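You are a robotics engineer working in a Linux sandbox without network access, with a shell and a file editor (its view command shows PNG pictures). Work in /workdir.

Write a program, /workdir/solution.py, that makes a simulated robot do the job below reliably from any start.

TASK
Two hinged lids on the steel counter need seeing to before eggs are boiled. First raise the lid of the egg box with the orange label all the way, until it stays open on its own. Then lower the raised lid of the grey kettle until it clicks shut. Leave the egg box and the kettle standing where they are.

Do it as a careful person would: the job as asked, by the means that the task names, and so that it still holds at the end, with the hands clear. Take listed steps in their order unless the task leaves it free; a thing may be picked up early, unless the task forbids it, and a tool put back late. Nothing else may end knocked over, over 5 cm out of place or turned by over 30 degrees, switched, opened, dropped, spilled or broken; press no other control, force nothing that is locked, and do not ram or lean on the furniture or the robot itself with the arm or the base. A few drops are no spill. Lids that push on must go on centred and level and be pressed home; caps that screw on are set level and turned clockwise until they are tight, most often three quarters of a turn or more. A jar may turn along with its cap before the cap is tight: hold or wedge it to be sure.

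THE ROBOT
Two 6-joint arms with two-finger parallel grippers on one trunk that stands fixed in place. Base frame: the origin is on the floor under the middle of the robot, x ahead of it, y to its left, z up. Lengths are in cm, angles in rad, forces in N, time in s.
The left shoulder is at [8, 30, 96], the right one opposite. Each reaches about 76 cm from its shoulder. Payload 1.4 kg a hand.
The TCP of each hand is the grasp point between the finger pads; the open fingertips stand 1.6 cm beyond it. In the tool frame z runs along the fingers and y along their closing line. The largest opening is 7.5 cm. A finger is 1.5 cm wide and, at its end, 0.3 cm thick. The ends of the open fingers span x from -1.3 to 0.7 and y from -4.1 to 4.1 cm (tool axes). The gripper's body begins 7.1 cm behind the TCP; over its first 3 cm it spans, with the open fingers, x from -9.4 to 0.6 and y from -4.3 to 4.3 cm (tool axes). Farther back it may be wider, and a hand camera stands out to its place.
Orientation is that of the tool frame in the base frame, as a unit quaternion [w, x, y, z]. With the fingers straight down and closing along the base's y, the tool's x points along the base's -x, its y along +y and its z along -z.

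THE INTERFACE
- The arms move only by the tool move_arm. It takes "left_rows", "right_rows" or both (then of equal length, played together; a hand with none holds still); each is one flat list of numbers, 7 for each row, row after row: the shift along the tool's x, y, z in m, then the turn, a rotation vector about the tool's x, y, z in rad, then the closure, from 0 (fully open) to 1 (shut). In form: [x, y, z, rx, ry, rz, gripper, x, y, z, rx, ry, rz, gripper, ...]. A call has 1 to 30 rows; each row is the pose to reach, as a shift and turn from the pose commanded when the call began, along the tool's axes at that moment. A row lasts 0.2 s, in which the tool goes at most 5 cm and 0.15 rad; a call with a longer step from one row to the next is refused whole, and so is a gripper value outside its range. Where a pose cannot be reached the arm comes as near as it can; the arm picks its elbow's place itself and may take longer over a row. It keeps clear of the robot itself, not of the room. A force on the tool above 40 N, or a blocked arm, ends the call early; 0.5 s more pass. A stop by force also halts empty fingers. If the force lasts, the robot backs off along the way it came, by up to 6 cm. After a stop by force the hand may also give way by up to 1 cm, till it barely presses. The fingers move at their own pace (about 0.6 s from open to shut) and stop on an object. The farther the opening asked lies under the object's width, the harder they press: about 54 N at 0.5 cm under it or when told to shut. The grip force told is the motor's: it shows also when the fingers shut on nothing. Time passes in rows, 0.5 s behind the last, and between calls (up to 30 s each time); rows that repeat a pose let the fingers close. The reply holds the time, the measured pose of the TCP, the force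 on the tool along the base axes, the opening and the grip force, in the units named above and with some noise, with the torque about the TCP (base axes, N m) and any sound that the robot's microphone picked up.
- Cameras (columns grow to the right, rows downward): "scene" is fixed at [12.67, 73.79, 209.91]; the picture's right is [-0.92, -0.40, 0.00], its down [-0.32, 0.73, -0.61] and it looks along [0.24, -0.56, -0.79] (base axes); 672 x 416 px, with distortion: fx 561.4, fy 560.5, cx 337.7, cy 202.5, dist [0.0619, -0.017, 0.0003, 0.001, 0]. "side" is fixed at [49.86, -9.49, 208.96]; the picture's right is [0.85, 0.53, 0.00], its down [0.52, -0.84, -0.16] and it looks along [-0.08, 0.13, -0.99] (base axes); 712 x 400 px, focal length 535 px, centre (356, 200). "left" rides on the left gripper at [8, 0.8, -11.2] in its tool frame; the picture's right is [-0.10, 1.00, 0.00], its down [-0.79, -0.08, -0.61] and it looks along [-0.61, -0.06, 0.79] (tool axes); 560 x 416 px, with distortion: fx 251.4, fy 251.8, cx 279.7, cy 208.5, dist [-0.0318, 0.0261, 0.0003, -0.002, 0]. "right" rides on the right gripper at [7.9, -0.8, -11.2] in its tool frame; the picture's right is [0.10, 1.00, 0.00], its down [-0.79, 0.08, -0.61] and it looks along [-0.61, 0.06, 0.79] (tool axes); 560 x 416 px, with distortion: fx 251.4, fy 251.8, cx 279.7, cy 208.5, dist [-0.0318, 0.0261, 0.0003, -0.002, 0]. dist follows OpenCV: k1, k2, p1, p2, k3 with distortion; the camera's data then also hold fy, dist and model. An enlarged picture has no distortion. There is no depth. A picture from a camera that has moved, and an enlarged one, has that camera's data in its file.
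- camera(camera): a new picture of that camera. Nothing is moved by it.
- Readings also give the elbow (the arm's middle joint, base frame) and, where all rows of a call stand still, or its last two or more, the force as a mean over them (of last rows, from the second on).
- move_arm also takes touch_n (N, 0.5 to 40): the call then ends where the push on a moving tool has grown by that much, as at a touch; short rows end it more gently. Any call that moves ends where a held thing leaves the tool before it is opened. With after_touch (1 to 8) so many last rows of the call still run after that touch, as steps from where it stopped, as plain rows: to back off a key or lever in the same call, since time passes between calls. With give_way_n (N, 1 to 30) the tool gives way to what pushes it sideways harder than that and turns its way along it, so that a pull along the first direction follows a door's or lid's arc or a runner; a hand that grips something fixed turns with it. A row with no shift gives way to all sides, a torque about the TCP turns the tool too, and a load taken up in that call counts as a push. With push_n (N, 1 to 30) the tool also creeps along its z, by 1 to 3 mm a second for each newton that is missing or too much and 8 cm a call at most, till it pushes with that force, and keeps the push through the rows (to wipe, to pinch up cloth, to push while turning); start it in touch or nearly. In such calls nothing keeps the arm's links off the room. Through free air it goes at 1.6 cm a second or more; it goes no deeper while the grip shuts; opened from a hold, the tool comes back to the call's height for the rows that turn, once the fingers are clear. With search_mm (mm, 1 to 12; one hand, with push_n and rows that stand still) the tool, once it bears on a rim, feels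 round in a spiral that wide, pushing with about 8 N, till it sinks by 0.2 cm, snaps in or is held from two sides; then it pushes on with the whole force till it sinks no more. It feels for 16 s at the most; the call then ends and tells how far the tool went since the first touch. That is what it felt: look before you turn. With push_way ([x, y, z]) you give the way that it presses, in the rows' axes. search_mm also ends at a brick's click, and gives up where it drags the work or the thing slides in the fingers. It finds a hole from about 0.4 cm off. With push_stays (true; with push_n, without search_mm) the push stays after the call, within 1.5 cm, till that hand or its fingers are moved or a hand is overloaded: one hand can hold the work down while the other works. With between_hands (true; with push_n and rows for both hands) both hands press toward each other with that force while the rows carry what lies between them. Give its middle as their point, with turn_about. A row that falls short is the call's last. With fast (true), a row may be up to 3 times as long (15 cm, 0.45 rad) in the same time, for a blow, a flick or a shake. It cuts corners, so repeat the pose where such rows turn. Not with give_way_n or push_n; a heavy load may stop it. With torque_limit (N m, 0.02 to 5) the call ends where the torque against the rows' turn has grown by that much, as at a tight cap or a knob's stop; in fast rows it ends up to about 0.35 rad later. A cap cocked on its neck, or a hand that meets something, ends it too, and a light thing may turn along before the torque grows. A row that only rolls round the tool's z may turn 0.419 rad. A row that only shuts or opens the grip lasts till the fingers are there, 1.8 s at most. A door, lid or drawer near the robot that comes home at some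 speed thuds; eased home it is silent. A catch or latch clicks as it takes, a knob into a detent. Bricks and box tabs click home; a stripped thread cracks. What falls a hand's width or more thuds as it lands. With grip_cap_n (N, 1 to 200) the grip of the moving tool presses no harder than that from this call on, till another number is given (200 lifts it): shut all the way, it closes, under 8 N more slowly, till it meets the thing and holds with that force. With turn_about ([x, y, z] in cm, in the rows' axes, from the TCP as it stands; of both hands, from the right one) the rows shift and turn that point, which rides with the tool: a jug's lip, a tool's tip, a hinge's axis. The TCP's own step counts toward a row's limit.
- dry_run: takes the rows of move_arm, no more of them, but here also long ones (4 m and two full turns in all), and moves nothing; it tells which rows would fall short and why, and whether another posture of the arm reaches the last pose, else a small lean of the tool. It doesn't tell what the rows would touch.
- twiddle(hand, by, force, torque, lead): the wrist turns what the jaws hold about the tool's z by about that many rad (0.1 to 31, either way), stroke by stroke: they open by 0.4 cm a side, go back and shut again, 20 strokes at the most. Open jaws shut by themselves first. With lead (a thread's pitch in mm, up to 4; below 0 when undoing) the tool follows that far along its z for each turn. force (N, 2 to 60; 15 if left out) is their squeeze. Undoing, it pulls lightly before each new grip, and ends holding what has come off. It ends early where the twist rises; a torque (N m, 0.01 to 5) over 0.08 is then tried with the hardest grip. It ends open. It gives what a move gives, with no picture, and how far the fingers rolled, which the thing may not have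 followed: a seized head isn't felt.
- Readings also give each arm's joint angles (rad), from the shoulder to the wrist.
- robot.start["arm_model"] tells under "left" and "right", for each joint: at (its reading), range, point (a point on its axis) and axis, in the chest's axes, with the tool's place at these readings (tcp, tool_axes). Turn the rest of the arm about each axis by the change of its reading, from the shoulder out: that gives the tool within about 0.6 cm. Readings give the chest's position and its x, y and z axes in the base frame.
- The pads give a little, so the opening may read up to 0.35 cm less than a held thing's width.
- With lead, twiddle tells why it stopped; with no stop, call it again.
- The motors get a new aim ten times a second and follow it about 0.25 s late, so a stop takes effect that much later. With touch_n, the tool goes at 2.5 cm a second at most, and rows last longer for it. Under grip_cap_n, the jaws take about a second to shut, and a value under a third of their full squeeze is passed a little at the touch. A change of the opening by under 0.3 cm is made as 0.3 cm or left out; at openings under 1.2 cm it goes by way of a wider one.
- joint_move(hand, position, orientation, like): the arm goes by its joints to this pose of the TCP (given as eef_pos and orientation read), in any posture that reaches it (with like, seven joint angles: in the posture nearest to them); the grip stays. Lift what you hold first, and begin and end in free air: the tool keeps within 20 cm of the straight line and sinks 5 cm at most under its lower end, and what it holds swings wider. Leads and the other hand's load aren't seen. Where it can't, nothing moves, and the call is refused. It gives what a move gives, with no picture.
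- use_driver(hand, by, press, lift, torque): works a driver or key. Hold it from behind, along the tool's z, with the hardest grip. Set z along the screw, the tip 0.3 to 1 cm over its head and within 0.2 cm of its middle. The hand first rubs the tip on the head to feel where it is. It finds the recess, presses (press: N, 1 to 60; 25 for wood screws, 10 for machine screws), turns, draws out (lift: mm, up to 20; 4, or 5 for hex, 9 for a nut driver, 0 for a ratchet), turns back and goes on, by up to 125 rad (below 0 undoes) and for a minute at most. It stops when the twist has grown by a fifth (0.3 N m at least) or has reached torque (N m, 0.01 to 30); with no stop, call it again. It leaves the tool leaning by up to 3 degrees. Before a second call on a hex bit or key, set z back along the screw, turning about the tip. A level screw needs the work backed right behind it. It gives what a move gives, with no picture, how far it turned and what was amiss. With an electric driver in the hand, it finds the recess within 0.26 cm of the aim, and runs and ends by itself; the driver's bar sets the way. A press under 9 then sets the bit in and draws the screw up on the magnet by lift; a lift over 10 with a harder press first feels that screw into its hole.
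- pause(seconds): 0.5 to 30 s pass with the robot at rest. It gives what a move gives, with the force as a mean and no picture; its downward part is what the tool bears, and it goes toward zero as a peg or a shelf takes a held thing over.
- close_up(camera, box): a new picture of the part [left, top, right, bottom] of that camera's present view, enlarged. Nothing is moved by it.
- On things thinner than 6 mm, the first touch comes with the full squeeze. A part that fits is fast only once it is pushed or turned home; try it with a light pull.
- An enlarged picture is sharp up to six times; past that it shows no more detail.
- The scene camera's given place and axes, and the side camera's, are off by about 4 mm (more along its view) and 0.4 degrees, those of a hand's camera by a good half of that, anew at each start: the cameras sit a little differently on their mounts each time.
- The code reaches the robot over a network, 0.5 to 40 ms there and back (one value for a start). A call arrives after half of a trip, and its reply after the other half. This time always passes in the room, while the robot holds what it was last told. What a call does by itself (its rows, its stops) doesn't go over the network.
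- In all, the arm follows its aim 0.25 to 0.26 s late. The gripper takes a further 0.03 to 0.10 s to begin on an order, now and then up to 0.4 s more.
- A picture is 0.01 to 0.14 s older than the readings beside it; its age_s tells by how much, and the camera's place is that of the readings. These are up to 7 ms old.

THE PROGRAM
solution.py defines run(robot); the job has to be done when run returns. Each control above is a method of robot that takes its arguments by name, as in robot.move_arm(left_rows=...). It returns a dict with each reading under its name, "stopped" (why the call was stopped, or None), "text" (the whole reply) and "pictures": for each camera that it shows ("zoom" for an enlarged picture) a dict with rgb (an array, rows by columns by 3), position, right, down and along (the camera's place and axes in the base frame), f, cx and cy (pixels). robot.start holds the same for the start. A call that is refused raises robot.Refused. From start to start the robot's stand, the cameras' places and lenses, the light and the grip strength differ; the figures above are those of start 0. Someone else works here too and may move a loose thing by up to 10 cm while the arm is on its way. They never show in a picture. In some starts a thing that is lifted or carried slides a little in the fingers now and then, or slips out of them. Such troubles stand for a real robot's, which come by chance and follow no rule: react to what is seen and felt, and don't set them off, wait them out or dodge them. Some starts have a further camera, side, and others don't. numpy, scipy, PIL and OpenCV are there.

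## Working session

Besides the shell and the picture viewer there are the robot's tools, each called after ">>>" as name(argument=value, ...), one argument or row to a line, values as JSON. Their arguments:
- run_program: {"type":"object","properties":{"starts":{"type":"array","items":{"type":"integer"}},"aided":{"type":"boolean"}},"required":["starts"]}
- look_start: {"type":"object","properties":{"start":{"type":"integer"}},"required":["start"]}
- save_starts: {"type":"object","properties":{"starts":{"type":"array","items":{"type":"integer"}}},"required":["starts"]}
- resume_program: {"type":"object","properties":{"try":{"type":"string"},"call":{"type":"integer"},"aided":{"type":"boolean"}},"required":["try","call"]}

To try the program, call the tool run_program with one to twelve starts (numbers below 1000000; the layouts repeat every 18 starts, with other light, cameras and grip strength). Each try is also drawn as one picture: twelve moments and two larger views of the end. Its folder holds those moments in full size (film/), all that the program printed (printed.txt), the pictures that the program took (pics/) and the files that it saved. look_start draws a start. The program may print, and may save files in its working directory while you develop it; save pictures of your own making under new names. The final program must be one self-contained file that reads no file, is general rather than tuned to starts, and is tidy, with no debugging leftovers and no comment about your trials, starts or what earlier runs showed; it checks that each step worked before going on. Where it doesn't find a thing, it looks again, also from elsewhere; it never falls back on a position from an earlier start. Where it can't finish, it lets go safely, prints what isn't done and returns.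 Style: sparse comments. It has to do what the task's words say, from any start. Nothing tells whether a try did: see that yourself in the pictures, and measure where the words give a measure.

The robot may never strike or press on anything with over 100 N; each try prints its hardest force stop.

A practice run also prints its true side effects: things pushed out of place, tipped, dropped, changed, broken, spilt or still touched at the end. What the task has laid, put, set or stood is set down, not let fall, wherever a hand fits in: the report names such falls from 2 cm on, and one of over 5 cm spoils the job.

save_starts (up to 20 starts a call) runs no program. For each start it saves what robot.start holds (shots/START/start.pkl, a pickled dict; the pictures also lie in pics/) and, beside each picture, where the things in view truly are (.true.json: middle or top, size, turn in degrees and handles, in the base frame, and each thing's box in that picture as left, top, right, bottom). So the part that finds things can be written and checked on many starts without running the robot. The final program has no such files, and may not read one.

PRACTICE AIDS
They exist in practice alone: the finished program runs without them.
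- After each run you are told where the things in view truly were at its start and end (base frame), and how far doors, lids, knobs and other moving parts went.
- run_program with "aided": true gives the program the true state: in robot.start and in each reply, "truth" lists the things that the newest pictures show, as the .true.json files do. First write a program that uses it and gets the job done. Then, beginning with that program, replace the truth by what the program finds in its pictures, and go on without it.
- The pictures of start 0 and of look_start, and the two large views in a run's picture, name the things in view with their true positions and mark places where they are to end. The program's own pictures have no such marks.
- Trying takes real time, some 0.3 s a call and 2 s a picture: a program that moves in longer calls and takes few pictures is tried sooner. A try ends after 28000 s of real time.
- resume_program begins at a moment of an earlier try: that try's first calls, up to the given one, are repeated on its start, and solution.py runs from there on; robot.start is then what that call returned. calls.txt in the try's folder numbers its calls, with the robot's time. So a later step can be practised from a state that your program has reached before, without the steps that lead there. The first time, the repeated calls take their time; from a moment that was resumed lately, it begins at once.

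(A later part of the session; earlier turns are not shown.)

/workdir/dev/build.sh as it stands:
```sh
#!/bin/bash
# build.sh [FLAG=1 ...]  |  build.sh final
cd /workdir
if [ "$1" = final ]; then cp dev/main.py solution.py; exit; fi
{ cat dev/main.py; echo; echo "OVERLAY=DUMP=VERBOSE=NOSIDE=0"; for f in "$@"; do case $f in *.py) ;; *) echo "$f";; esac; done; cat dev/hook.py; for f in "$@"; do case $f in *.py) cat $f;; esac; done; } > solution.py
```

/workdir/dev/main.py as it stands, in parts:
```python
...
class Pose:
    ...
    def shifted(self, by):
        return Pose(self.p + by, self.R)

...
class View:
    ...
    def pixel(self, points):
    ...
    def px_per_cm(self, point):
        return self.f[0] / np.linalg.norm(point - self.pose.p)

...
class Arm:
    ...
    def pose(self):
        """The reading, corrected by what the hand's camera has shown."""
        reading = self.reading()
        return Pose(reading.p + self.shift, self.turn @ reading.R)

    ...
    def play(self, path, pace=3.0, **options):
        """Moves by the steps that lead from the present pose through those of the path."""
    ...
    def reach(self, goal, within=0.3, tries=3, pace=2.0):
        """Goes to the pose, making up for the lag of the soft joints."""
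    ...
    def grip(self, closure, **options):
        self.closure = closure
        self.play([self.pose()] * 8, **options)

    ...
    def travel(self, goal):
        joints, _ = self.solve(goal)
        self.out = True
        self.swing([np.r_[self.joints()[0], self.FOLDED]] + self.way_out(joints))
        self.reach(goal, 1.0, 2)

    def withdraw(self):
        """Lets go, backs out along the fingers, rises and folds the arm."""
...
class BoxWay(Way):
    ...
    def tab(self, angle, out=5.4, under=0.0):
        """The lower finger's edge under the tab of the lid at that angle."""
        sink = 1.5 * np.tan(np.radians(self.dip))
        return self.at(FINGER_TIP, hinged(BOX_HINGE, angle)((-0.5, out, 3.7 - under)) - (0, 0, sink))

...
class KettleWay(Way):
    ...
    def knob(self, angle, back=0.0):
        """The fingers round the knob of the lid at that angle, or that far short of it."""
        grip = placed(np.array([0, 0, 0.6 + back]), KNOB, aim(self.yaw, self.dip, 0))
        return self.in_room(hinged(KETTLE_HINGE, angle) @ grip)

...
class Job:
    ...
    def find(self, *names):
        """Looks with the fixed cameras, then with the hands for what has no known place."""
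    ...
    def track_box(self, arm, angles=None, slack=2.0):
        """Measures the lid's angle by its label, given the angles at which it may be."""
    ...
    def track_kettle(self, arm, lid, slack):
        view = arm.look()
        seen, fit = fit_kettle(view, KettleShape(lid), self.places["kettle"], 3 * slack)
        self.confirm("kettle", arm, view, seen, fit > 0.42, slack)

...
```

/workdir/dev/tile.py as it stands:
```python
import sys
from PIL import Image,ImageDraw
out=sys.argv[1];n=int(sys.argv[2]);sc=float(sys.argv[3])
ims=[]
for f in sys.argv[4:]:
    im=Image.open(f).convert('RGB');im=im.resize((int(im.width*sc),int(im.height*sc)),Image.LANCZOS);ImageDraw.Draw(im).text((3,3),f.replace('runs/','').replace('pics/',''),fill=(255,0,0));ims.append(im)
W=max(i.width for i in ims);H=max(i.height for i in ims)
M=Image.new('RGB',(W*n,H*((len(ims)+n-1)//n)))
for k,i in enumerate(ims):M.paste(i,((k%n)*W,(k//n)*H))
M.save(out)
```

```bash
cd /workdir; ls runs/013_start1 | head -40; cut -c1-230 runs/013_start1/log.txt | sed 's/| kettle.*//' | head -90
```

```text
calls.txt
film
film.png
fit02.pkl
fit03.pkl
fit04.pkl
fit05.pkl
fit06.pkl
log.txt
ov01_b.jpg
ov02_k.jpg
ov03_k.jpg
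ov04_k.jpg
ov05_k.jpg
ov06_k.jpg
pics
printed.txt
solution.py
take_in ('egg box', 'kettle') {} missing [] {'egg box': [58.5, -17.1, 0.1], 'kettle': [60.0, 12.2, 0.0]}  | egg box [58.0, -17.0, 92.7] y-180.0 t0 lid -0.0 
way BoxWay right 1 -3 25 cost 0.4
take_in ['kettle'] {} missing [] {'egg box': [58.5, -17.1, 0.1], 'kettle': [60.0, 12.2, -0.1]}  | egg box [58.0, -17.0, 92.7] y-180.0 t0 lid -0.0 
  reg True ncc 0.98 lid 0.0 d [ 0.22 -0.13  0.13] E [ 0.54 -0.23 -0.56] tip [-10.13   2.81  15.18]  | egg box [58.0, -17.0, 92.7] y-180.0 t0 lid -0.0 
  reg True ncc 0.98 lid 0.0 d [ 0.2  -0.01 -0.14] E [ 0.31 -0.05 -0.48] tip [-0.61  7.47  6.86]  | egg box [58.0, -17.0, 92.7] y-180.0 t0 lid -0.0 
  reg True ncc 0.97 lid 0.0 d [ 0.28 -0.02 -0.04] E [ 0.57 -0.19 -0.49] tip [-0.25  7.01  2.27]  | egg box [58.0, -17.0, 92.7] y-180.0 t0 lid -0.0 
  reg True ncc 0.97 lid 0.0 d [ 0.22 -0.08 -0.11] E [ 0.38 -0.01 -0.45] tip [-0.55  5.82  1.97]  | egg box [58.0, -17.0, 92.7] y-180.0 t0 lid -0.0 
  reg True ncc 0.97 lid 0.0 d [ 0.22 -0.07 -0.09] E [ 0.3  -0.02 -0.41] tip [-0.56  5.39  2.11]  | egg box [58.0, -17.0, 92.7] y-180.0 t0 lid -0.0 
  reg True ncc 0.97 lid 0.0 d [ 0.26 -0.02 -0.08] E [ 0.41 -0.02 -0.57] tip [-0.43  5.18  2.19]  | egg box [58.0, -17.0, 92.7] y-180.0 t0 lid -0.0 
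  reg True ncc 0.97 lid 6.5 d [ 0.69  0.23 -0.15] E [ 0.41 -0.05 -3.43] tip [-0.1   5.38  4.18]  | egg box [57.9, -17.4, 92.7] y-177.0 t0 lid 6.6 
      play t26.4 err [0.19 0.4  0.87] [ 0.64 -1.35  0.01] w 7.49 F [5.2, 3.9, 0.5] click []  | egg box [57.9, -17.4, 92.7] y-177.0 t0 lid -0.0 
  reg True ncc 0.98 lid 0.1 d [ 0.57  0.43 -0.05] E [ 0.4   0.05 -3.18] tip [-0.57  5.35  5.1 ]  | egg box [57.9, -17.4, 92.7] y-177.0 t0 lid -0.0 
  reg True ncc 0.98 lid -0.0 d [ 0.76  0.22 -0.12] E [ 0.41 -0.01 -3.51] tip [-0.34  7.02  7.02]  | egg box [57.9, -17.4, 92.7] y-177.0 t0 lid -0.0 
  reg True ncc 0.97 lid -0.1 d [ 0.73  0.22 -0.09] E [ 0.41 -0.12 -3.48] tip [-0.48  7.03  2.1 ]  | egg box [57.9, -17.4, 92.7] y-177.0 t0 lid -0.0 
  reg True ncc 0.97 lid -0.0 d [ 0.61  0.37 -0.14] E [ 0.4   0.02 -3.26] tip [-0.71  6.03  1.82]  | egg box [57.9, -17.4, 92.7] y-177.0 t0 lid -0.0 
  reg True ncc 0.97 lid -0.1 d [ 0.57  0.4  -0.09] E [ 0.41 -0.02 -3.2 ] tip [-0.53  5.41  2.3 ]  | egg box [57.9, -17.4, 92.7] y-177.0 t0 lid -0.0 
  reg True ncc 0.97 lid -0.2 d [ 0.57  0.47 -0.13] E [ 0.41 -0.02 -3.19] tip [-0.47  5.2   2.01]  | egg box [57.9, -17.5, 92.7] y-177.0 t0 lid -0.0 
  reg True ncc 0.98 lid 8.3 d [ 0.97  0.62 -0.11] E [ 0.4  -0.04 -6.12] tip [-0.09  5.15  4.47]  | egg box [57.9, -17.8, 92.7] y-175.0 t0 lid 8.4 
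      play t47.4 err [0.3  0.49 0.47] [ 0.62 -1.18 -0.28] w 7.49 F [5.1, 3.7, 0.1] click []  | egg box [57.9, -17.8, 92.7] y-175.0 t0 lid -0.0 
  reg True ncc 0.98 lid -0.3 d [ 0.92  0.9  -0.14] E [ 0.4   0.06 -6.04] tip [-0.61  5.44  4.65]  | egg box [57.9, -17.8, 92.7] y-175.0 t0 lid -0.0 
  reg True ncc 0.98 lid 0.2 d [ 1.16  0.67 -0.18] E [ 0.39  0.21 -6.2 ] tip [-0.17  6.97  7.11]  | egg box [57.9, -17.8, 92.7] y-175.0 t0 lid -0.0 
  reg True ncc 0.97 lid -0.2 d [ 1.19  0.65 -0.09] E [ 0.4  -0.04 -6.18] tip [-0.41  6.99  2.23]  | egg box [57.9, -17.8, 92.7] y-175.0 t0 lid -0.0 
  reg True ncc 0.97 lid 0.1 d [ 1.    0.86 -0.1 ] E [ 0.4   0.06 -5.92] tip [-0.73  6.25  1.94]  | egg box [57.9, -17.8, 92.7] y-175.0 t0 lid -0.0 
  reg True ncc 0.97 lid -0.0 d [ 0.95  0.76 -0.09] E [ 0.4   0.04 -6.01] tip [-0.55  5.26  2.11]  | egg box [57.9, -17.8, 92.7] y-175.0 t0 lid -0.0 
  reg True ncc 0.97 lid -0.1 d [ 0.89  0.86 -0.12] E [ 0.4   0.07 -5.88] tip [-0.52  5.22  2.04]  | egg box [57.9, -17.8, 92.7] y-175.0 t0 lid -0.0 
  reg True ncc 0.98 lid 7.0 d [ 1.09  0.89 -0.12] E [ 0.4   0.07 -7.29] tip [-0.28  5.25  4.28]  | egg box [57.9, -18.1, 92.7] y-173.0 t0 lid 6.9 
      play t67.6 err [0.18 0.19 0.41] [ 0.41 -0.81 -0.34] w 7.49 F [0.3, 0.8, -3.1] click []  | egg box [57.9, -18.1, 92.7] y-173.0 t0 lid -0.0 
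  reg True ncc 0.98 lid -0.0 d [ 1.05  1.16 -0.05] E [ 0.4   0.08 -7.11] tip [-0.53  5.54  4.88]  | egg box [57.9, -18.1, 92.7] y-173.0 t0 lid -0.0 
HITCH the finger lost the tab of the lid  | egg box [57.9, -18.1, 92.7] y-173.0 t0 lid -0.0 
take_in ('egg box', 'kettle') {} missing [] {'egg box': [58.3, -18.3, 6.8], 'kettle': [60.0, 12.2, 0.0]}  | egg box [57.9, -18.1, 92.7] y-173.0 t0 lid -0.0 
way BoxWay right 1 -3 25 cost 0.4
take_in ['kettle'] {} missing [] {'egg box': [58.3, -18.3, 6.8], 'kettle': [60.0, 12.2, 0.1]}  | egg box [57.9, -18.1, 92.7] y-173.0 t0 lid -0.0 
  reg True ncc 0.98 lid -0.3 d [ 0.05 -0.07  0.1 ] E [ 0.38  0.18 -0.48] tip [-10.74   2.21  15.06]  | egg box [57.9, -18.1, 92.7] y-173.0 t0 lid -0.0 
  reg True ncc 0.98 lid 0.0 d [ 0.23 -0.32 -0.03] E [ 0.4   0.   -0.71] tip [-0.23  7.03  7.18]  | egg box [57.9, -18.1, 92.7] y-173.0 t0 lid -0.0 
  reg True ncc 0.97 lid -0.0 d [ 0.25 -0.37 -0.06] E [ 0.4  -0.03 -0.78] tip [-0.47  6.98  1.95]  | egg box [57.9, -18.1, 92.7] y-173.0 t0 lid -0.0 
  reg True ncc 0.97 lid -0.1 d [ 0.1  -0.11 -0.15] E [ 0.39  0.11 -0.47] tip [-0.63  6.31  1.83]  | egg box [57.9, -18.1, 92.7] y-173.0 t0 lid -0.0 
  reg True ncc 0.97 lid -0.1 d [ 0.12 -0.12 -0.08] E [ 0.39  0.1  -0.44] tip [-0.45  5.39  2.17]  | egg box [57.9, -18.1, 92.7] y-173.0 t0 lid -0.0 
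  reg True ncc 0.97 lid -0.1 d [ 0.14 -0.05 -0.1 ] E [ 0.39  0.07 -0.61] tip [-0.46  5.22  2.07]  | egg box [57.9, -18.1, 92.7] y-173.0 t0 lid -0.0 
  reg True ncc 0.98 lid 5.6 d [ 0.47  0.15 -0.14] E [ 0.39  0.11 -3.19] tip [-0.25  5.3   4.01]  | egg box [57.9, -18.5, 92.7] y-171.0 t0 lid 5.6 
      play t107.8 err [0.2  0.28 1.35] [ 0.46 -1.85 -0.58] w 7.49 F [4.7, 3.6, 1.0] click []  | egg box [57.9, -18.5, 92.7] y-171.0 t0 lid -0.0 
  reg True ncc 0.98 lid -0.2 d [ 0.4   0.4  -0.05] E [ 0.39  0.11 -3.03] tip [-0.5   5.44  5.23]  | egg box [57.9, -18.5, 92.7] y-171.0 t0 lid -0.0 
  reg True ncc 0.98 lid 0.1 d [ 0.55  0.13 -0.29] E [ 0.33  0.49 -3.32] tip [-0.22  7.03  6.84]  | egg box [57.9, -18.5, 92.7] y-171.0 t0 lid -0.0 
  reg True ncc 0.97 lid -0.2 d [ 0.6   0.15 -0.1 ] E [ 0.4   0.01 -3.28] tip [-0.38  7.01  2.23]  | egg box [57.9, -18.5, 92.7] y-171.0 t0 lid -0.0 
  reg True ncc 0.97 lid 0.0 d [ 0.48  0.29 -0.12] E [ 0.38  0.17 -3.07] tip [-0.7   6.15  2.02]  | egg box [57.9, -18.5, 92.7] y-171.0 t0 lid -0.0 
  reg True ncc 0.97 lid -0.1 d [ 0.39  0.34 -0.11] E [ 0.38  0.15 -3.02] tip [-0.58  5.48  2.12]  | egg box [57.9, -18.5, 92.7] y-171.0 t0 lid -0.0 
  reg True ncc 0.96 lid -0.3 d [ 0.42  0.41 -0.15] E [ 0.39  0.1  -3.01] tip [-0.4   5.22  2.16]  | egg box [57.9, -18.5, 92.7] y-171.0 t0 lid -0.0 
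  reg True ncc 0.97 lid 4.1 d [ 0.65  0.57 -0.17] E [ 0.38  0.17 -5.03] tip [-0.37  5.27  3.75]  | egg box [57.8, -18.8, 92.7] y-169.0 t0 lid 4.2 
      play t126.0 err [0.17 0.16 1.05] [ 0.26 -1.59 -0.8 ] w 7.49 F [4.2, 4.5, -0.7] click []  | egg box [57.8, -18.8, 92.7] y-169.0 t0 lid -0.0 
  reg True ncc 0.98 lid -0.1 d [ 0.62  0.78 -0.06] E [ 0.39  0.11 -4.81] tip [-0.51  5.39  5.02]  | egg box [57.8, -18.8, 92.7] y-169.0 t0 lid -0.0 
  reg True ncc 0.98 lid 0.1 d [ 0.78  0.64 -0.13] E [ 0.38  0.18 -5.06] tip [-0.38  7.08  6.85]  | egg box [57.8, -18.8, 92.7] y-169.0 t0 lid -0.0 
  reg True ncc 0.97 lid -0.1 d [ 0.74  0.77 -0.08] E [ 0.4   0.05 -4.88] tip [-0.48  7.22  2.24]  | egg box [57.8, -18.8, 92.7] y-169.0 t0 lid -0.0 
  reg True ncc 0.97 lid -0.1 d [ 0.63  0.68 -0.12] E [ 0.38  0.19 -4.93] tip [-0.78  5.86  1.54]  | egg box [57.8, -18.8, 92.7] y-169.0 t0 lid -0.0 
  reg True ncc 0.97 lid -0.1 d [ 0.61  0.71 -0.11] E [ 0.38  0.17 -4.88] tip [-0.39  5.47  2.2 ]  | egg box [57.8, -18.8, 92.7] y-169.0 t0 lid -0.0 
  reg True ncc 0.97 lid -0.1 d [ 0.58  0.81 -0.09] E [ 0.37  0.21 -5.01] tip [-0.52  5.19  2.2 ]  | egg box [57.9, -18.9, 92.7] y-169.0 t0 lid -0.0 
  reg True ncc 0.98 lid 6.1 d [ 0.63  0.91 -0.34] E [ 0.3   0.69 -6.07] tip [-0.41  5.31  4.18]  | egg box [57.9, -19.1, 92.7] y-168.0 t0 lid 7.3 
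  reg True ncc 0.98 lid 5.7 d [ 0.69  1.11 -0.11] E [ 0.39  0.15 -6.03] tip [-0.32  5.57  5.27]  | egg box [57.9, -19.1, 92.7] y-168.0 t0 lid 5.9 
      play t148.6 err [-0.25 -0.26 -0.91] [-0.55  1.2  -0.12] w 7.49 F [0.5, 1.8, -3.4] click []  | egg box [57.9, -19.3, 92.7] y-167.0 t0 lid -0.0 
  reg True ncc 0.98 lid -0.1 d [ 0.72  1.26 -0.14] E [ 0.38  0.21 -7.08] tip [-0.46  4.97  5.62]  | egg box [57.9, -19.3, 92.7] y-167.0 t0 lid -0.0 
HITCH the finger lost the tab of the lid  | egg box [57.9, -19.3, 92.7] y-167.0 t0 lid -0.0 
take_in ('egg box', 'kettle') {} missing [] {'egg box': [58.2, -19.5, 13.4], 'kettle': [60.0, 12.2, -0.0]}  | egg box [57.9, -19.3, 92.7] y-167.0 t0 lid -0.0 
way BoxWay right 1 -3 25 cost 0.4
take_in ['kettle'] {} missing [] {'egg box': [58.2, -19.5, 13.4], 'kettle': [60.0, 12.2, -0.1]}  | egg box [57.9, -19.3, 92.7] y-167.0 t0 lid -0.0 
  reg True ncc 0.97 lid -0.3 d [-0.01 -0.12  0.05] E [ 0.35  0.29 -0.58] tip [-10.86   1.81  14.47]  | egg box [57.9, -19.3, 92.7] y-167.0 t0 lid -0.0 
  reg True ncc 0.98 lid 0.1 d [ 0.15 -0.33 -0.05] E [ 0.38  0.17 -0.75] tip [-0.19  6.96  7.09]  | egg box [57.9, -19.3, 92.7] y-167.0 t0 lid -0.0 
  reg True ncc 0.97 lid 0.2 d [ 0.13 -0.33 -0.03] E [ 0.38  0.15 -0.68] tip [-0.47  6.98  2.16]  | egg box [57.9, -19.3, 92.7] y-167.0 t0 lid -0.0 
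  reg True ncc 0.97 lid -0.0 d [-0.02 -0.16 -0.18] E [ 0.35  0.27 -0.55] tip [-0.72  6.13  1.41]  | egg box [57.9, -19.3, 92.7] y-167.0 t0 lid -0.0 
  reg True ncc 0.97 lid -0.1 d [ 0.01 -0.17 -0.11] E [ 0.35  0.27 -0.55] tip [-0.48  5.38  2.12]  | egg box [57.9, -19.3, 92.7] y-167.0 t0 lid -0.0 
  reg True ncc 0.97 lid -0.2 d [ 0.02 -0.09 -0.11] E [ 0.36  0.25 -0.4 ] tip [-0.33  5.23  2.24]  | egg box [57.9, -19.3, 92.7] y-167.0 t0 lid -0.0 
  reg True ncc 0.97 lid 5.4 d [ 0.27  0.15 -0.26] E [ 0.28  0.6  -3.07] tip [-0.21  5.25  3.95]  | egg box [57.9, -19.7, 92.7] y-164.0 t0 lid 6.1 
      play t185.8 err [0.06 0.32 1.32] [ 0.57 -1.96 -0.19] w 7.49 F [6.1, 4.5, -0.4] click []  | egg box [57.9, -19.7, 92.7] y-164.0 t0 lid -0.0 
  reg True ncc 0.98 lid -0.2 d [ 0.34  0.24 -0.04] E [ 0.39  0.17 -3.03] tip [-0.28  5.43  5.66]  | egg box [57.9, -19.7, 92.7] y-164.0 t0 lid -0.0 
  reg True ncc 0.98 lid -0.0 d [ 0.46  0.12 -0.13] E [ 0.37  0.24 -3.21] tip [-0.4   7.13  6.76]  | egg box [57.9, -19.7, 92.7] y-164.0 t0 lid -0.0 
  reg True ncc 0.97 lid -0.1 d [ 0.38  0.31 -0.08] E [ 0.39  0.16 -3.  ] tip [-0.5   7.26  2.17]  | egg box [57.9, -19.7, 92.7] y-164.0 t0 lid -0.0 
  reg True ncc 0.97 lid 0.0 d [ 0.36  0.1  -0.09] E [ 0.37  0.26 -3.1 ] tip [-0.74  5.83  1.52]  | egg box [57.9, -19.7, 92.7] y-164.0 t0 lid -0.0 
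  reg True ncc 0.97 lid -0.1 d [ 0.27  0.3  -0.15] E [ 0.35  0.33 -2.94] tip [-0.56  5.59  1.95]  | egg box [57.9, -19.7, 92.7] y-164.0 t0 lid -0.0 
  reg True ncc 0.97 lid -0.2 d [ 0.26  0.39 -0.13] E [ 0.37  0.25 -2.93] tip [-0.45  5.21  2.22]  | egg box [57.9, -19.7, 92.7] y-164.0 t0 lid -0.0 
  reg True ncc 0.98 lid 6.0 d [ 0.52  0.52 -0.15] E [ 0.37  0.25 -5.06] tip [-0.21  5.25  4.09]  | egg box [57.9, -20.0, 92.7] y-162.0 t0 lid 6.1 
      play t205.5 err [0.22 0.24 1.01] [ 0.54 -1.69 -0.28] w 7.49 F [5.3, 2.8, -1.3] click []  | egg box [57.9, -20.0, 92.7] y-162.0 t0 lid -0.0 
  reg True ncc 0.98 lid -0.1 d [ 0.44  0.75 -0.07] E [ 0.37  0.26 -4.9 ] tip [-0.48  5.35  5.13]  | egg box [57.9, -20.0, 92.7] y-162.0 t0 lid -0.0 
  reg True ncc 0.98 lid -0.0 d [ 0.65  0.58 -0.14] E [ 0.36  0.3  -5.11] tip [-0.39  7.09  6.8 ]  | egg box [57.9, -20.0, 92.7] y-162.0 t0 lid -0.0 
  reg True ncc 0.96 lid -0.2 d [ 0.61  0.78 -0.11] E [ 0.38  0.2  -4.93] tip [-0.48  7.25  2.06]  | egg box [57.9, -20.0, 92.7] y-162.0 t0 lid -0.0 
  reg True ncc 0.97 lid -0.1 d [ 0.48  0.75 -0.14] E [ 0.35  0.31 -4.91] tip [-0.71  5.97  1.87]  | egg box [57.9, -20.0, 92.7] y-162.0 t0 lid -0.0 
  reg True ncc 0.97 lid -0.0 d [ 0.43  0.78 -0.1 ] E [ 0.35  0.34 -4.88] tip [-0.45  5.5   2.18]  | egg box [57.9, -20.0, 92.7] y-162.0 t0 lid -0.0 
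  reg True ncc 0.97 lid -0.2 d [ 0.4   0.88 -0.11] E [ 0.37  0.27 -5.26] tip [-0.48  5.19  2.08]  | egg box [58.0, -20.1, 92.7] y-162.0 t0 lid -0.0 
  reg True ncc 0.98 lid 7.4 d [ 0.6   0.99 -0.13] E [ 0.37  0.26 -6.74] tip [-0.16  5.2   4.39]  | egg box [58.0, -20.3, 92.7] y-161.0 t0 lid 7.6 
  reg True ncc 0.98 lid 9.8 d [ 0.59  1.15 -0.1 ] E [ 0.37  0.26 -6.62] tip [-0.35  5.48  5.04]  | egg box [58.0, -20.3, 92.7] y-161.0 t0 lid 9.9 
  reg True ncc 0.98 lid 13.2 d [ 0.64  1.32 -0.17] E [ 0.36  0.29 -7.36] tip [-0.5   5.28  5.66]  | egg box [58.0, -20.4, 92.7] y-160.0 t0 lid 13.4 
  reg True ncc 0.98 lid 18.7 d [ 0.59  1.7  -0.17] E [ 0.37  0.26 -9.03] tip [-0.48  4.93  6.66]  | egg box [58.2, -20.8, 92.7] y-158.0 t0 lid 19.1 
  reg True ncc 0.98 lid 29.8 d [ 0.45  1.74 -0.17] E [ 0.37  0.26 -9.13] tip [-0.52  4.06  8.56]  | egg box [58.2, -20.8, 92.7] y-158.0 t0 lid 30.2 
  reg True ncc 0.98 lid 37.5 d [ 0.36  2.05 -0.2 ] E [  0.36   0.29 -12.49] tip [-0.64  2.95  9.64]  | egg box [58.3, -21.3, 92.7] y-155.0 t0 lid 37.9 
```

View /workdir/runs/013_start1/film.png

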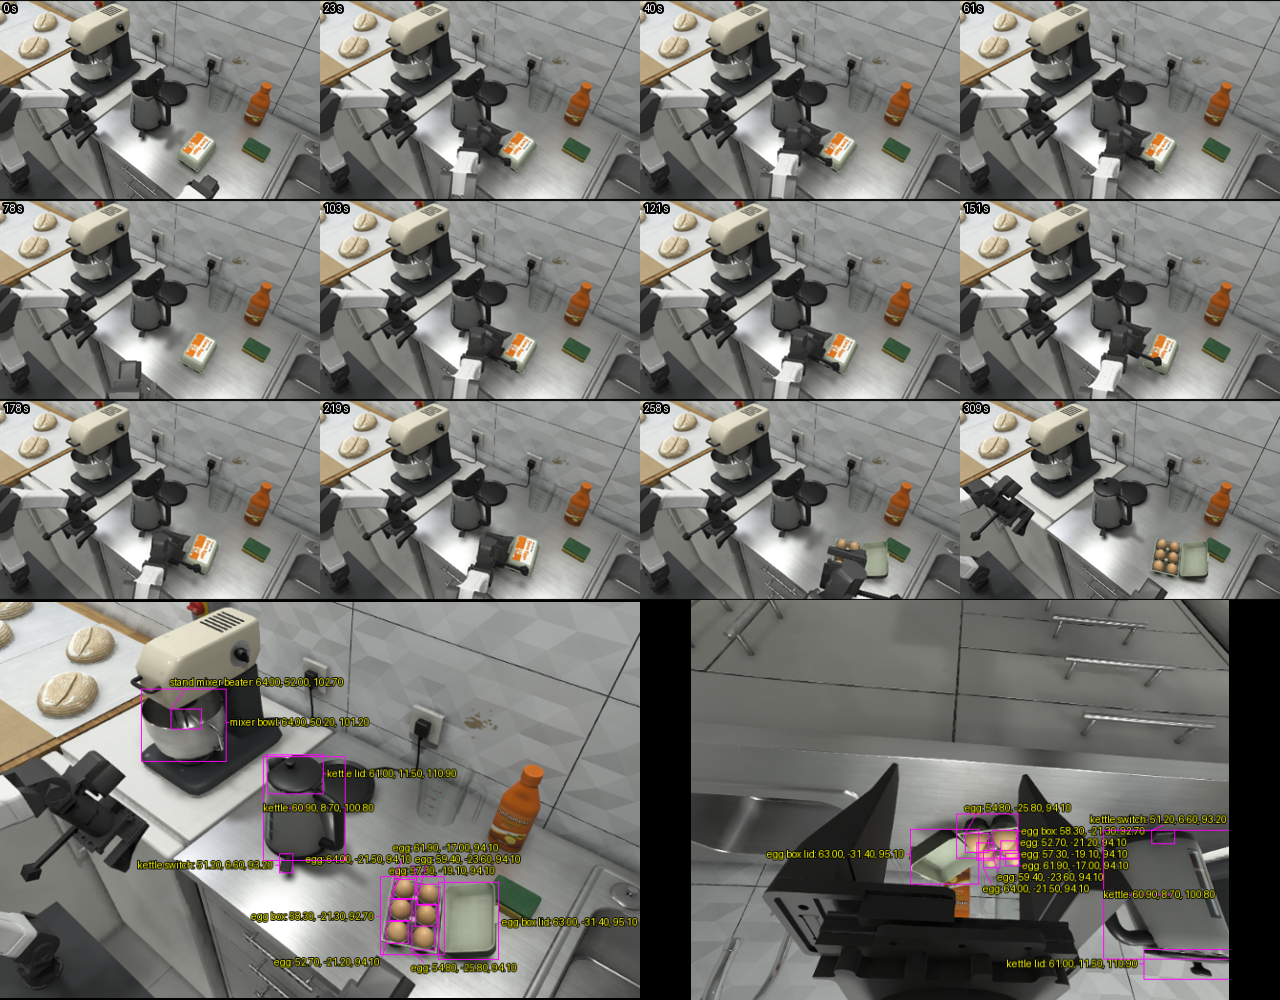

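```bash
cd /workdir; grep -n -A40 "way KettleWay" runs/013_start1/log.txt | sed 's/| egg box[^|]*//' | cut -c1-220; grep box_lid_angle runs/013_start1/log.txt; sed -n 1,45p runs/013_start1/calls.txt | cut -c1-80
cat > dev/x1.py <<'EOF'
def snap(job,P,r,cam='side'):
    v=View(job.robot.start['pictures'][cam]);u=v.pixel(P);h=r*v.px_per_cm(P)
    job.robot.close_up(camera=cam,box=[int(u[0]-h),int(u[1]-h),int(u[0]+h),int(u[1]+h)])
def lift_tab(self,way):
    arm=way.arm;box=self.places['egg box']
    for out,under,within in((7.2,-4,0.4),(7.0,0.9,0.15),(6.0,0.9,0.1),(5.4,0.9,0.1)):
        arm.reach(way.tab(0,out,under),within,4);self.track_box(arm)
    snap(self,box((0,5,4)),6)
    for i in range(12):
        arm.play([arm.pose().shifted((0,-0.02*i,0.4))],0.2);self.track_box(arm,[self.box_lid,self.box_lid+2]);snap(self,box((0,5,4)),6)
    raise SystemExit
Job.lift_tab=lift_tab
EOF
dev/build.sh dev/x1.py
```

```text
96:way KettleWay left 1 -10 15 cost 0.6
97-    fit_kettle 0.72 [59.9  10.95 90.08] [-1.11  3.02 -1.61]
98-  reg True ncc 0.00 lid 145.0 d [-1.3   0.23 -0.05] E [ 1.11 -3.02  1.51] tip [-15.4  -10.26  30.93]  | kettle [60.0, 8.9, 100.8] y-90.0 t0 lid 81.8
99-    fit_kettle 0.67 [60.47 12.23 90.02] [ 0.05  0.43 -1.26]
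100-  reg True ncc 0.00 lid 145.0 d [-1.82  0.    0.87] E [ 1.09 -3.43  2.69] tip [-9.69 -9.64 31.06]  | kettle [60.0, 8.9, 100.8] y-90.0 t0 lid 81.8
101-    fit_kettle 0.65 [59.86 12.27 92.01] [ 0.47 -1.87  0.88]
102-  reg True ncc 0.00 lid 145.0 d [-0.92  0.2   0.07] E [ 0.63 -1.56  1.71] tip [-3.95 -8.23 27.82]  | kettle [60.0, 8.9, 100.8] y-90.0 t0 lid 81.8
103-      play t291.7 err [-0.3   0.4   1.13] [-0.61 -0.95  0.15] w 2.3 F [2.1, -2.5, 2.7] None []  | kettle [60.0, 8.8, 100.8] y-90.0 t0 lid 81.4
104-      play t292.6 err [-0.04 -2.73  0.54] [20.93 -1.11  0.28] w 2.34 F [-1.4, 0.7, 0.6] None ['left hand out of reach, approached as far as the arm can']  | kettle [60.0, 8.8, 100.8] y-90.0 t0 lid 77.1
105-      play t295.2 err [-0.5   0.13  0.16] [-0.35  1.02 -0.11] w 2.34 F [7.2, -5.4, 8.5] None []  | kettle [60.1, 8.8, 100.8] y-90.0 t0 lid 29.8
106-      play t297.2 err [ 0.24  0.06 -0.23] [0.37 0.04 0.26] w 2.3 F [5.3, -3.4, 4.9] click []  | kettle [60.9, 8.7, 100.8] y-92.0 t0 lid -0.0
107-    fit_kettle 0.61 [59.81 11.99 92.2 ] [ 1.09 -0.29  2.28]
108-    fit_kettle 0.42 [68.01  8.25 92.33] [  1.37  -4.8  -15.09]
109-  kettle_lid_angle 0  | kettle [60.9, 8.7, 100.8] y-92.0 t0 lid -0.0
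  box_lid_angle (np.int64(145), np.float32(0.7952327))  | egg box [58.3, -21.3, 92.7] y-155.0 t0 lid 150.0 | kettle [60.0, 8.9, 100.8] y-90.0 t0 lid 81.8
1 0.0 s camera
2 7.2 s move_arm
3 9.8 s move_arm
4 9.8 s camera
5 10.8 s camera
6 12.8 s move_arm
7 12.8 s camera
8 14.1 s move_arm
9 14.8 s move_arm
10 14.8 s camera
11 15.6 s move_arm
12 16.4 s move_arm
13 17.1 s move_arm
14 17.8 s move_arm
15 17.8 s camera
16 18.6 s move_arm
17 19.4 s move_arm
18 20.1 s move_arm
19 20.1 s camera
20 20.9 s move_arm
21 21.6 s move_arm
22 22.4 s move_arm
23 23.1 s move_arm
24 23.1 s camera
25 24.0 s move_arm
26 24.7 s move_arm
27 25.4 s move_arm
28 25.4 s camera
29 26.4 s move_arm
30 27.1 s move_arm
31 27.8 s move_arm
32 27.9 s camera
33 29.0 s move_arm
34 29.7 s move_arm
35 30.7 s move_arm
36 31.4 s move_arm
37 31.4 s camera
38 32.6 s move_arm
39 33.4 s move_arm
40 34.1 s move_arm
41 34.8 s move_arm
42 34.8 s camera
43 35.9 s move_arm
44 36.6 s move_arm
45 37.3 s move_arm
```

>>> run_program(
  starts=[1],
  aided=true,
)

```text
start 1: the program ran to its end; ended at 37 s after 57 calls; force stops 0; side effects: eggs lid is still touched; eggs lid was not taken as far as it goes; picture: runs/014_start1/film.png
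truly, at the start (base frame, cm): egg box lid middle [58.0, -17.0, 96.9], turned to -0.0 degrees (shut 0.0, open 150.0); kettle lid middle [60.1, 6.7, 116.6], turned to 81.8 degrees (shut 0.0, open 82.0); egg box middle [58.0, -17.0, 92.7], turned -180.0 degrees; kettle switch middle [50.3, 6.5, 93.2], turned to 0.0 degrees (shut 0.0, open 14.0); kettle middle [60.0, 8.9, 100.8], turned -90.0 degrees; mixer bowl middle [64.0, 50.2, 101.2], turned -90.0 degrees; stand mixer beater middle [64.0, 52.0, 102.7], turned to 0.0 degrees (shut 0.0, open 180.0); top sink unit drawer middle [62.5, -2.0, 78.7], slid to 0.0 (shut 0.0, open 47.5); sponge middle [75.0, -35.0, 92.6]
truly, at the end (base frame, cm): egg box lid middle [58.0, -18.0, 98.4], turned to 17.7 degrees (shut 0.0, open 150.0); kettle lid middle [60.1, 6.7, 116.6], turned to 81.8 degrees (shut 0.0, open 82.0); egg middle [52.9, -14.5, 94.1], turned 60.0 degrees; egg box middle [58.0, -17.0, 92.7], turned -180.0 degrees; kettle switch middle [50.3, 6.5, 93.2], turned to 0.0 degrees (shut 0.0, open 14.0); kettle middle [60.0, 8.9, 100.8], turned -90.0 degrees; top sink unit drawer middle [62.5, -2.0, 78.7], slid to 0.0 (shut 0.0, open 47.5); sponge middle [75.0, -35.0, 92.6]; measuring jug middle [88.5, -11.5, 98.2], turned -90.0 degrees; kettle base middle [80.0, 13.8, 92.1], turned -90.0 degrees; washing-up liquid middle [90.0, -27.0, 102.1], turned -90.0 degrees; lid middle [90.0, -27.0, 112.4], turned -90.0 degrees; second sink unit drawer middle [62.5, -2.0, 64.1], slid to 0.0 (shut 0.0, open 47.5); mixer bowl middle [64.0, 50.2, 101.2], turned -90.0 degrees; kettle base cord middle [94.9, 5.3, 94.1]; stand mixer beater middle [64.0, 52.0, 102.7], turned to 0.0 degrees (shut 0.0, open 180.0)
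truly, parts that move: egg box lid turns from 0 (shut) to 150 (open) degrees: -0 at the start, -0 to 17.7 on the way, 17.7 at the end; kettle lid turns from 0 (shut) to 82 (open) degrees: 81.8 at the start, 81.8 to 81.8 on the way, 81.8 at the end; kettle switch turns from 0 (shut) to 14 (open) degrees: 0 at the start, 0 to 0 on the way, 0 at the end; stand mixer beater turns from 0 (shut) to 180 (open) degrees: 0 at the start, 0 to 0 on the way, 0 at the end; top sink unit drawer slides from 0 (shut) to 475 (open) mm: 0 at the start, 0 to 0 on the way, 0 at the end; second sink unit drawer slides from 0 (shut) to 475 (open) mm: 0 at the start, 0 to 0 on the way, 0 at the end
```

```bash
cd /workdir; cut -c1-230 runs/014_start1/log.txt | sed 's/| kettle.*//' | tail -14; python3 dev/tile.py dev/m0.png 4 0.62 $(ls runs/014_start1/pics/*zoom.png | sed -n '1p;3p;4p;5p;7p;9p;11p;13p'); grep -h "reach" -r runs/013_start1/printed.txt | head
```

```text
  reg True ncc 0.97 lid 0.0 d [ 0.25 -0.07 -0.11] E [ 0.39 -0.11 -0.47] tip [-0.54  5.98  2.1 ]  | egg box [58.0, -17.0, 92.7] y-180.0 t0 lid -0.0 
  reg True ncc 0.97 lid 0.0 d [ 0.22 -0.08 -0.11] E [ 0.37  0.02 -0.46] tip [-0.51  5.41  2.15]  | egg box [58.0, -17.0, 92.7] y-180.0 t0 lid -0.0 
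  reg True ncc 0.97 lid -0.1 d [ 0.24 -0.05 -0.12] E [ 0.37 -0.05 -0.47] tip [-0.5   5.4   2.29]  | egg box [58.0, -17.0, 92.7] y-180.0 t0 lid -0.0 
  reg True ncc 0.97 lid -0.0 d [ 0.22 -0.08 -0.11] E [ 0.37 -0.01 -0.48] tip [-0.7   5.27  2.5 ]  | egg box [58.0, -17.0, 92.7] y-180.0 t0 lid -0.0 
  reg True ncc 0.97 lid -0.1 d [ 0.22 -0.02 -0.14] E [ 0.37  0.01 -0.46] tip [-0.7   5.31  2.75]  | egg box [58.0, -17.0, 92.7] y-180.0 t0 lid -0.0 
  reg True ncc 0.97 lid 0.0 d [ 0.21 -0.02 -0.12] E [ 0.37  0.03 -0.48] tip [-0.71  5.32  3.02]  | egg box [58.0, -17.0, 92.7] y-180.0 t0 lid -0.0 
  reg True ncc 0.98 lid 1.3 d [ 0.23 -0.03 -0.13] E [ 0.37 -0.05 -0.51] tip [-0.74  5.27  3.4 ]  | egg box [58.0, -17.0, 92.7] y-180.0 t0 lid 1.2 
  reg True ncc 0.98 lid 2.5 d [ 0.24 -0.   -0.12] E [ 0.37 -0.03 -0.49] tip [-0.77  5.29  3.67]  | egg box [58.0, -17.0, 92.7] y-180.0 t0 lid 2.6 
  reg True ncc 0.98 lid 4.9 d [ 0.23 -0.01 -0.13] E [ 0.37  0.03 -0.46] tip [-0.77  5.27  4.08]  | egg box [58.0, -17.0, 92.7] y-180.0 t0 lid 4.9 
  reg True ncc 0.97 lid 8.1 d [ 0.25 -0.   -0.16] E [ 0.37 -0.02 -0.5 ] tip [-0.71  5.2   4.68]  | egg box [58.0, -17.0, 92.7] y-180.0 t0 lid 8.2 
  reg True ncc 0.98 lid 10.8 d [ 0.23 -0.02 -0.14] E [ 0.37 -0.03 -0.48] tip [-0.73  4.89  5.14]  | egg box [58.0, -17.0, 92.7] y-180.0 t0 lid 10.8 
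  reg True ncc 0.98 lid 12.7 d [ 0.23  0.   -0.16] E [ 0.37 -0.04 -0.47] tip [-0.78  4.85  5.49]  | egg box [58.0, -17.0, 92.7] y-180.0 t0 lid 12.8 
  reg True ncc 0.98 lid 16.0 d [ 0.24  0.01 -0.16] E [ 0.37 -0.02 -0.45] tip [-0.76  4.68  6.07]  | egg box [58.0, -17.0, 92.7] y-180.0 t0 lid 16.0 
  reg True ncc 0.98 lid 17.7 d [ 0.24  0.02 -0.15] E [ 0.37 -0.04 -0.44] tip [-0.76  4.6   6.38]  | egg box [58.0, -17.0, 92.7] y-180.0 t0 lid 17.7 
```

View /workdir/dev/m0.png

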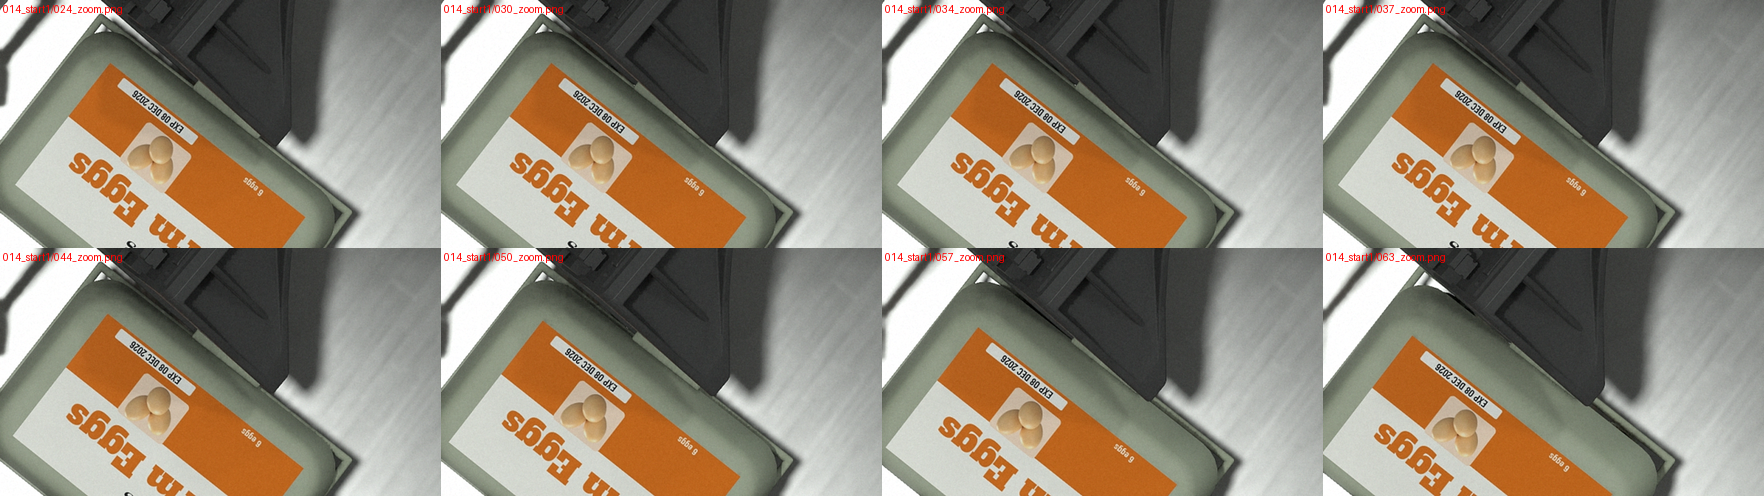

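```bash
cd /workdir; python3 dev/tile.py dev/m0.png 2 0.8 runs/013_start1/ov0{2,4,5}_k.jpg runs/013_start1/ov01_b.jpg
```

```text
(no output)
```

View /workdir/dev/m0.png

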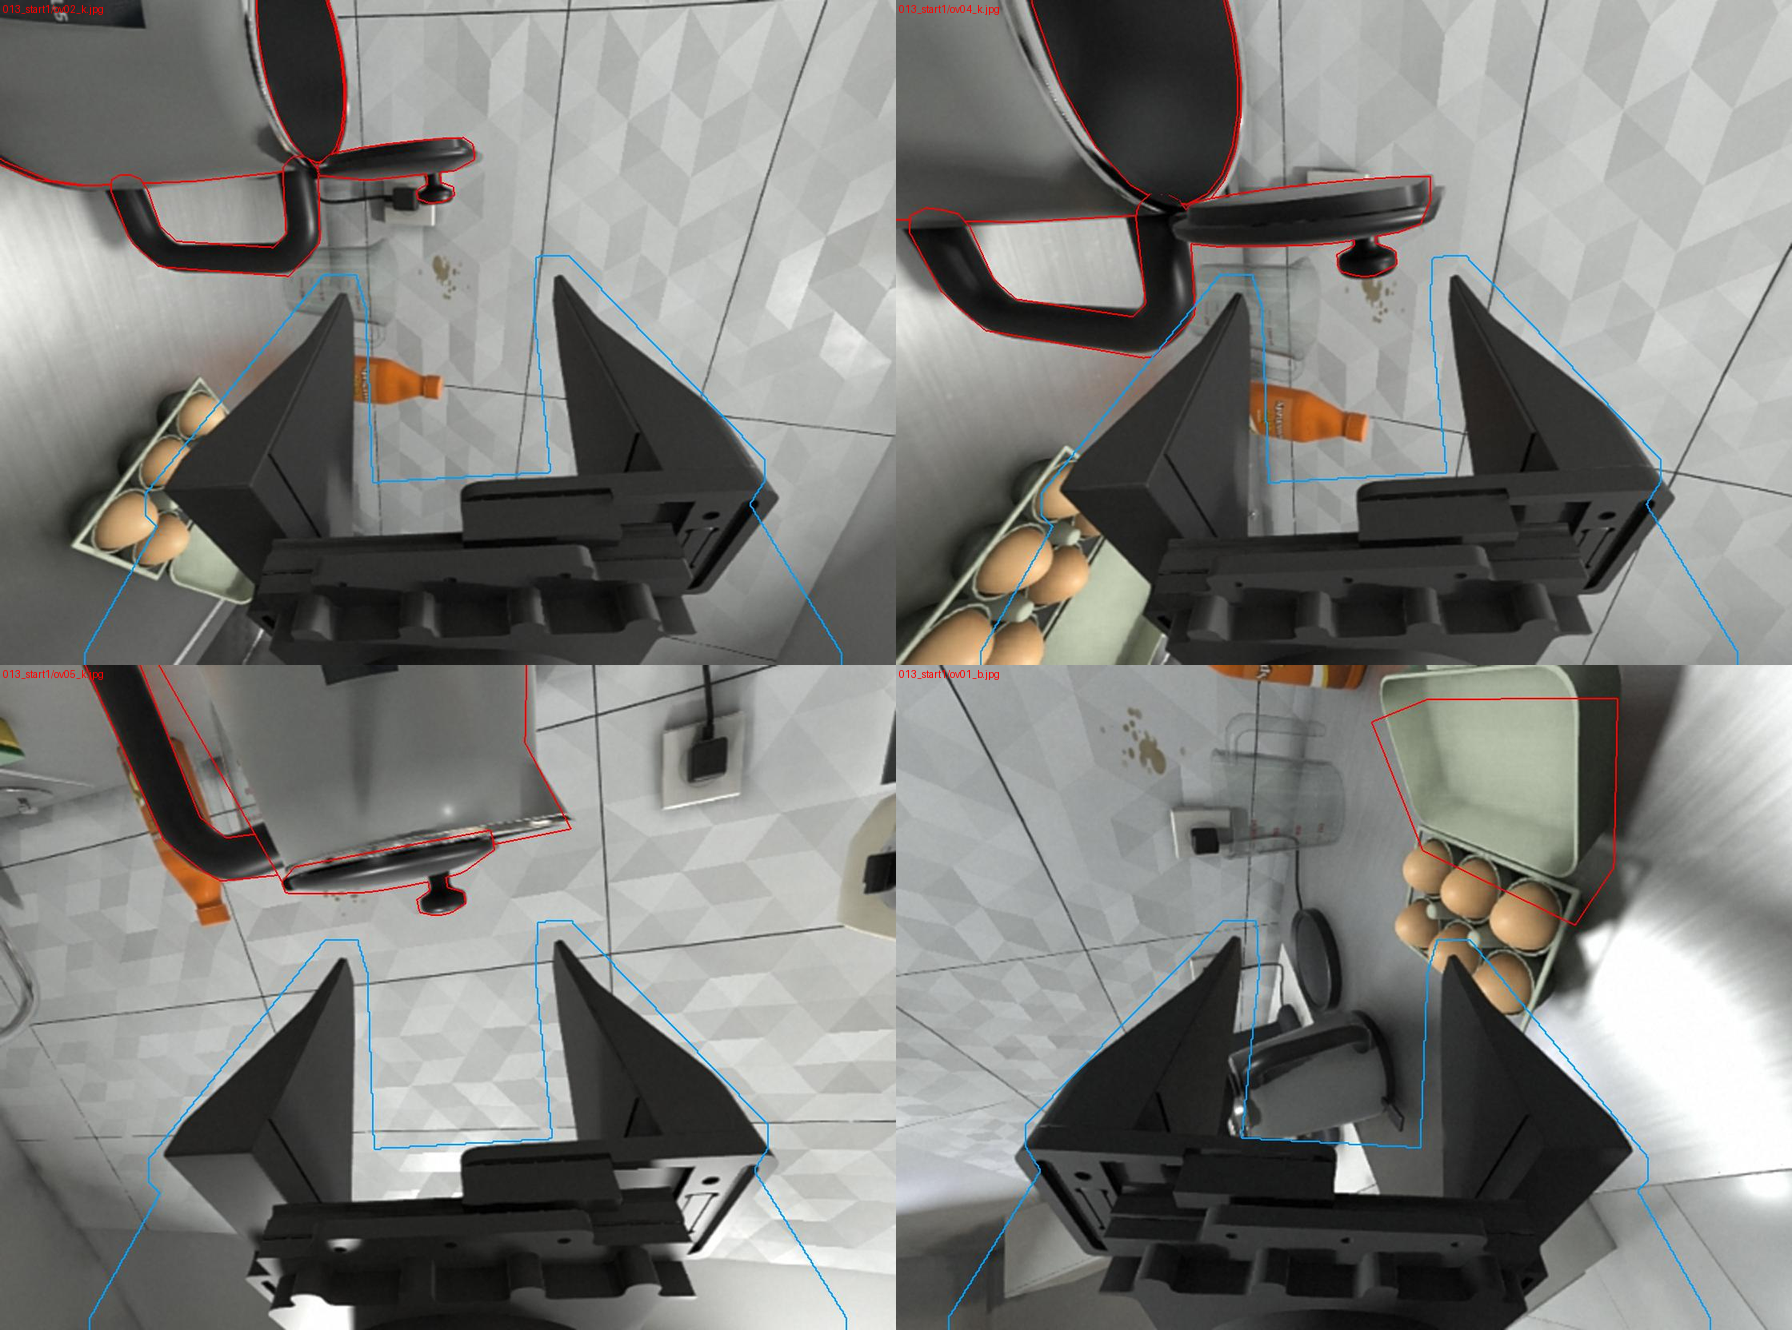

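```bash
cd /workdir; cat > dev/x2.py <<'EOF'
def run(robot):
    job=Job(robot);job.find('kettle');K=job.places['kettle'];arm=job.arms[0]
    W=lambda y,d:KettleWay(arm,K,1,y,d)
    arm.travel(W(5,12).knob(82,14))
    def shot(P):
        arm.reach(P,0.5,2);robot.camera(camera='left')
    for y,d,a,b in((5,12,82,14),(5,12,82,9),(5,12,82,4),(-20,12,82,5),(-20,12,82,12),(-20,25,82,14),(20,8,82,12),(20,8,82,5),(10,8,60,14),(0,15,30,15),(0,15,0,14),(-25,30,0,18),(20,30,0,18)):
        shot(W(y,d).knob(a,b))
    w=W(5,12);shot(w.knob(82,9));job.track_kettle(arm,82,4.5);arm.reach(w.knob(82,4.5),0.2);job.track_kettle(arm,82,4.5)
    arm.reach(w.knob(82),0.15,4,0.5);robot.camera(camera='left');arm.grip(1.0,grip_cap_n=8);robot.camera(camera='left')
    for a in(70,55,40,25,12,5,0):
        arm.play([w.knob(a)],0.4)
    robot.camera(camera='left')
    arm.grip(0.0)
    for y,d,a,b in((5,12,0,5),(5,12,0,10),(5,25,0,14),(-25,30,0,14),(20,12,0,14),(5,12,82,12)):
        shot(W(y,d).knob(a,b))
    arm.withdraw()
EOF
dev/build.sh dev/x2.py
```

```text
(no output)
```

>>> run_program(
  starts=[0],
  aided=true,
)

```text
start 0: the program ran to its end; ended at 83 s after 72 calls; force stops 0; side effects: eggs lid was not taken as far as it goes; picture: runs/015_start0/film.png
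truly, at the start (base frame, cm): egg box lid middle [53.0, -7.0, 96.9], turned to -0.0 degrees (shut 0.0, open 150.0); kettle lid middle [55.1, 16.7, 116.6], turned to 81.8 degrees (shut 0.0, open 82.0); kettle switch middle [45.3, 16.5, 93.2], turned to 0.0 degrees (shut 0.0, open 14.0); kettle middle [55.0, 18.9, 100.8], turned -90.0 degrees; top sink unit drawer middle [57.5, 8.0, 78.7], slid to 0.0 (shut 0.0, open 47.5); mixer bowl middle [59.0, 60.2, 101.2], turned -90.0 degrees; stand mixer beater middle [59.0, 62.0, 102.7], turned to 0.0 degrees (shut 0.0, open 180.0); egg box middle [53.0, -7.0, 92.7], turned -180.0 degrees
truly, at the end (base frame, cm): egg box lid middle [53.0, -7.0, 96.9], turned to -0.0 degrees (shut 0.0, open 150.0); kettle lid middle [55.5, 21.6, 110.9], turned to -0.0 degrees (shut 0.0, open 82.0); kettle switch middle [45.8, 16.5, 93.2], turned to 0.0 degrees (shut 0.0, open 14.0); kettle middle [55.5, 18.8, 100.8], turned -90.0 degrees
truly, parts that move: egg box lid turns from 0 (shut) to 150 (open) degrees: -0 at the start, -0 to -0 on the way, -0 at the end; kettle lid turns from 0 (shut) to 82 (open) degrees: 81.8 at the start, -0 to 81.8 on the way, -0 at the end; kettle switch turns from 0 (shut) to 14 (open) degrees: 0 at the start, 0 to 0 on the way, 0 at the end; top sink unit drawer slides from 0 (shut) to 475 (open) mm: 0 at the start, 0 to 0 on the way, 0 at the end; stand mixer beater turns from 0 (shut) to 180 (open) degrees: 0 at the start, 0 to 0 on the way, 0 at the end; stand mixer head turns from 0 (shut) to 50 (open) degrees: -0 at the start, -0 to -0 on the way, -0 at the end; stand mixer speed dial turns from 0 (shut) to 120 (open) degrees: 0 at the start, 0 to 0 on the way, 0 at the end
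```

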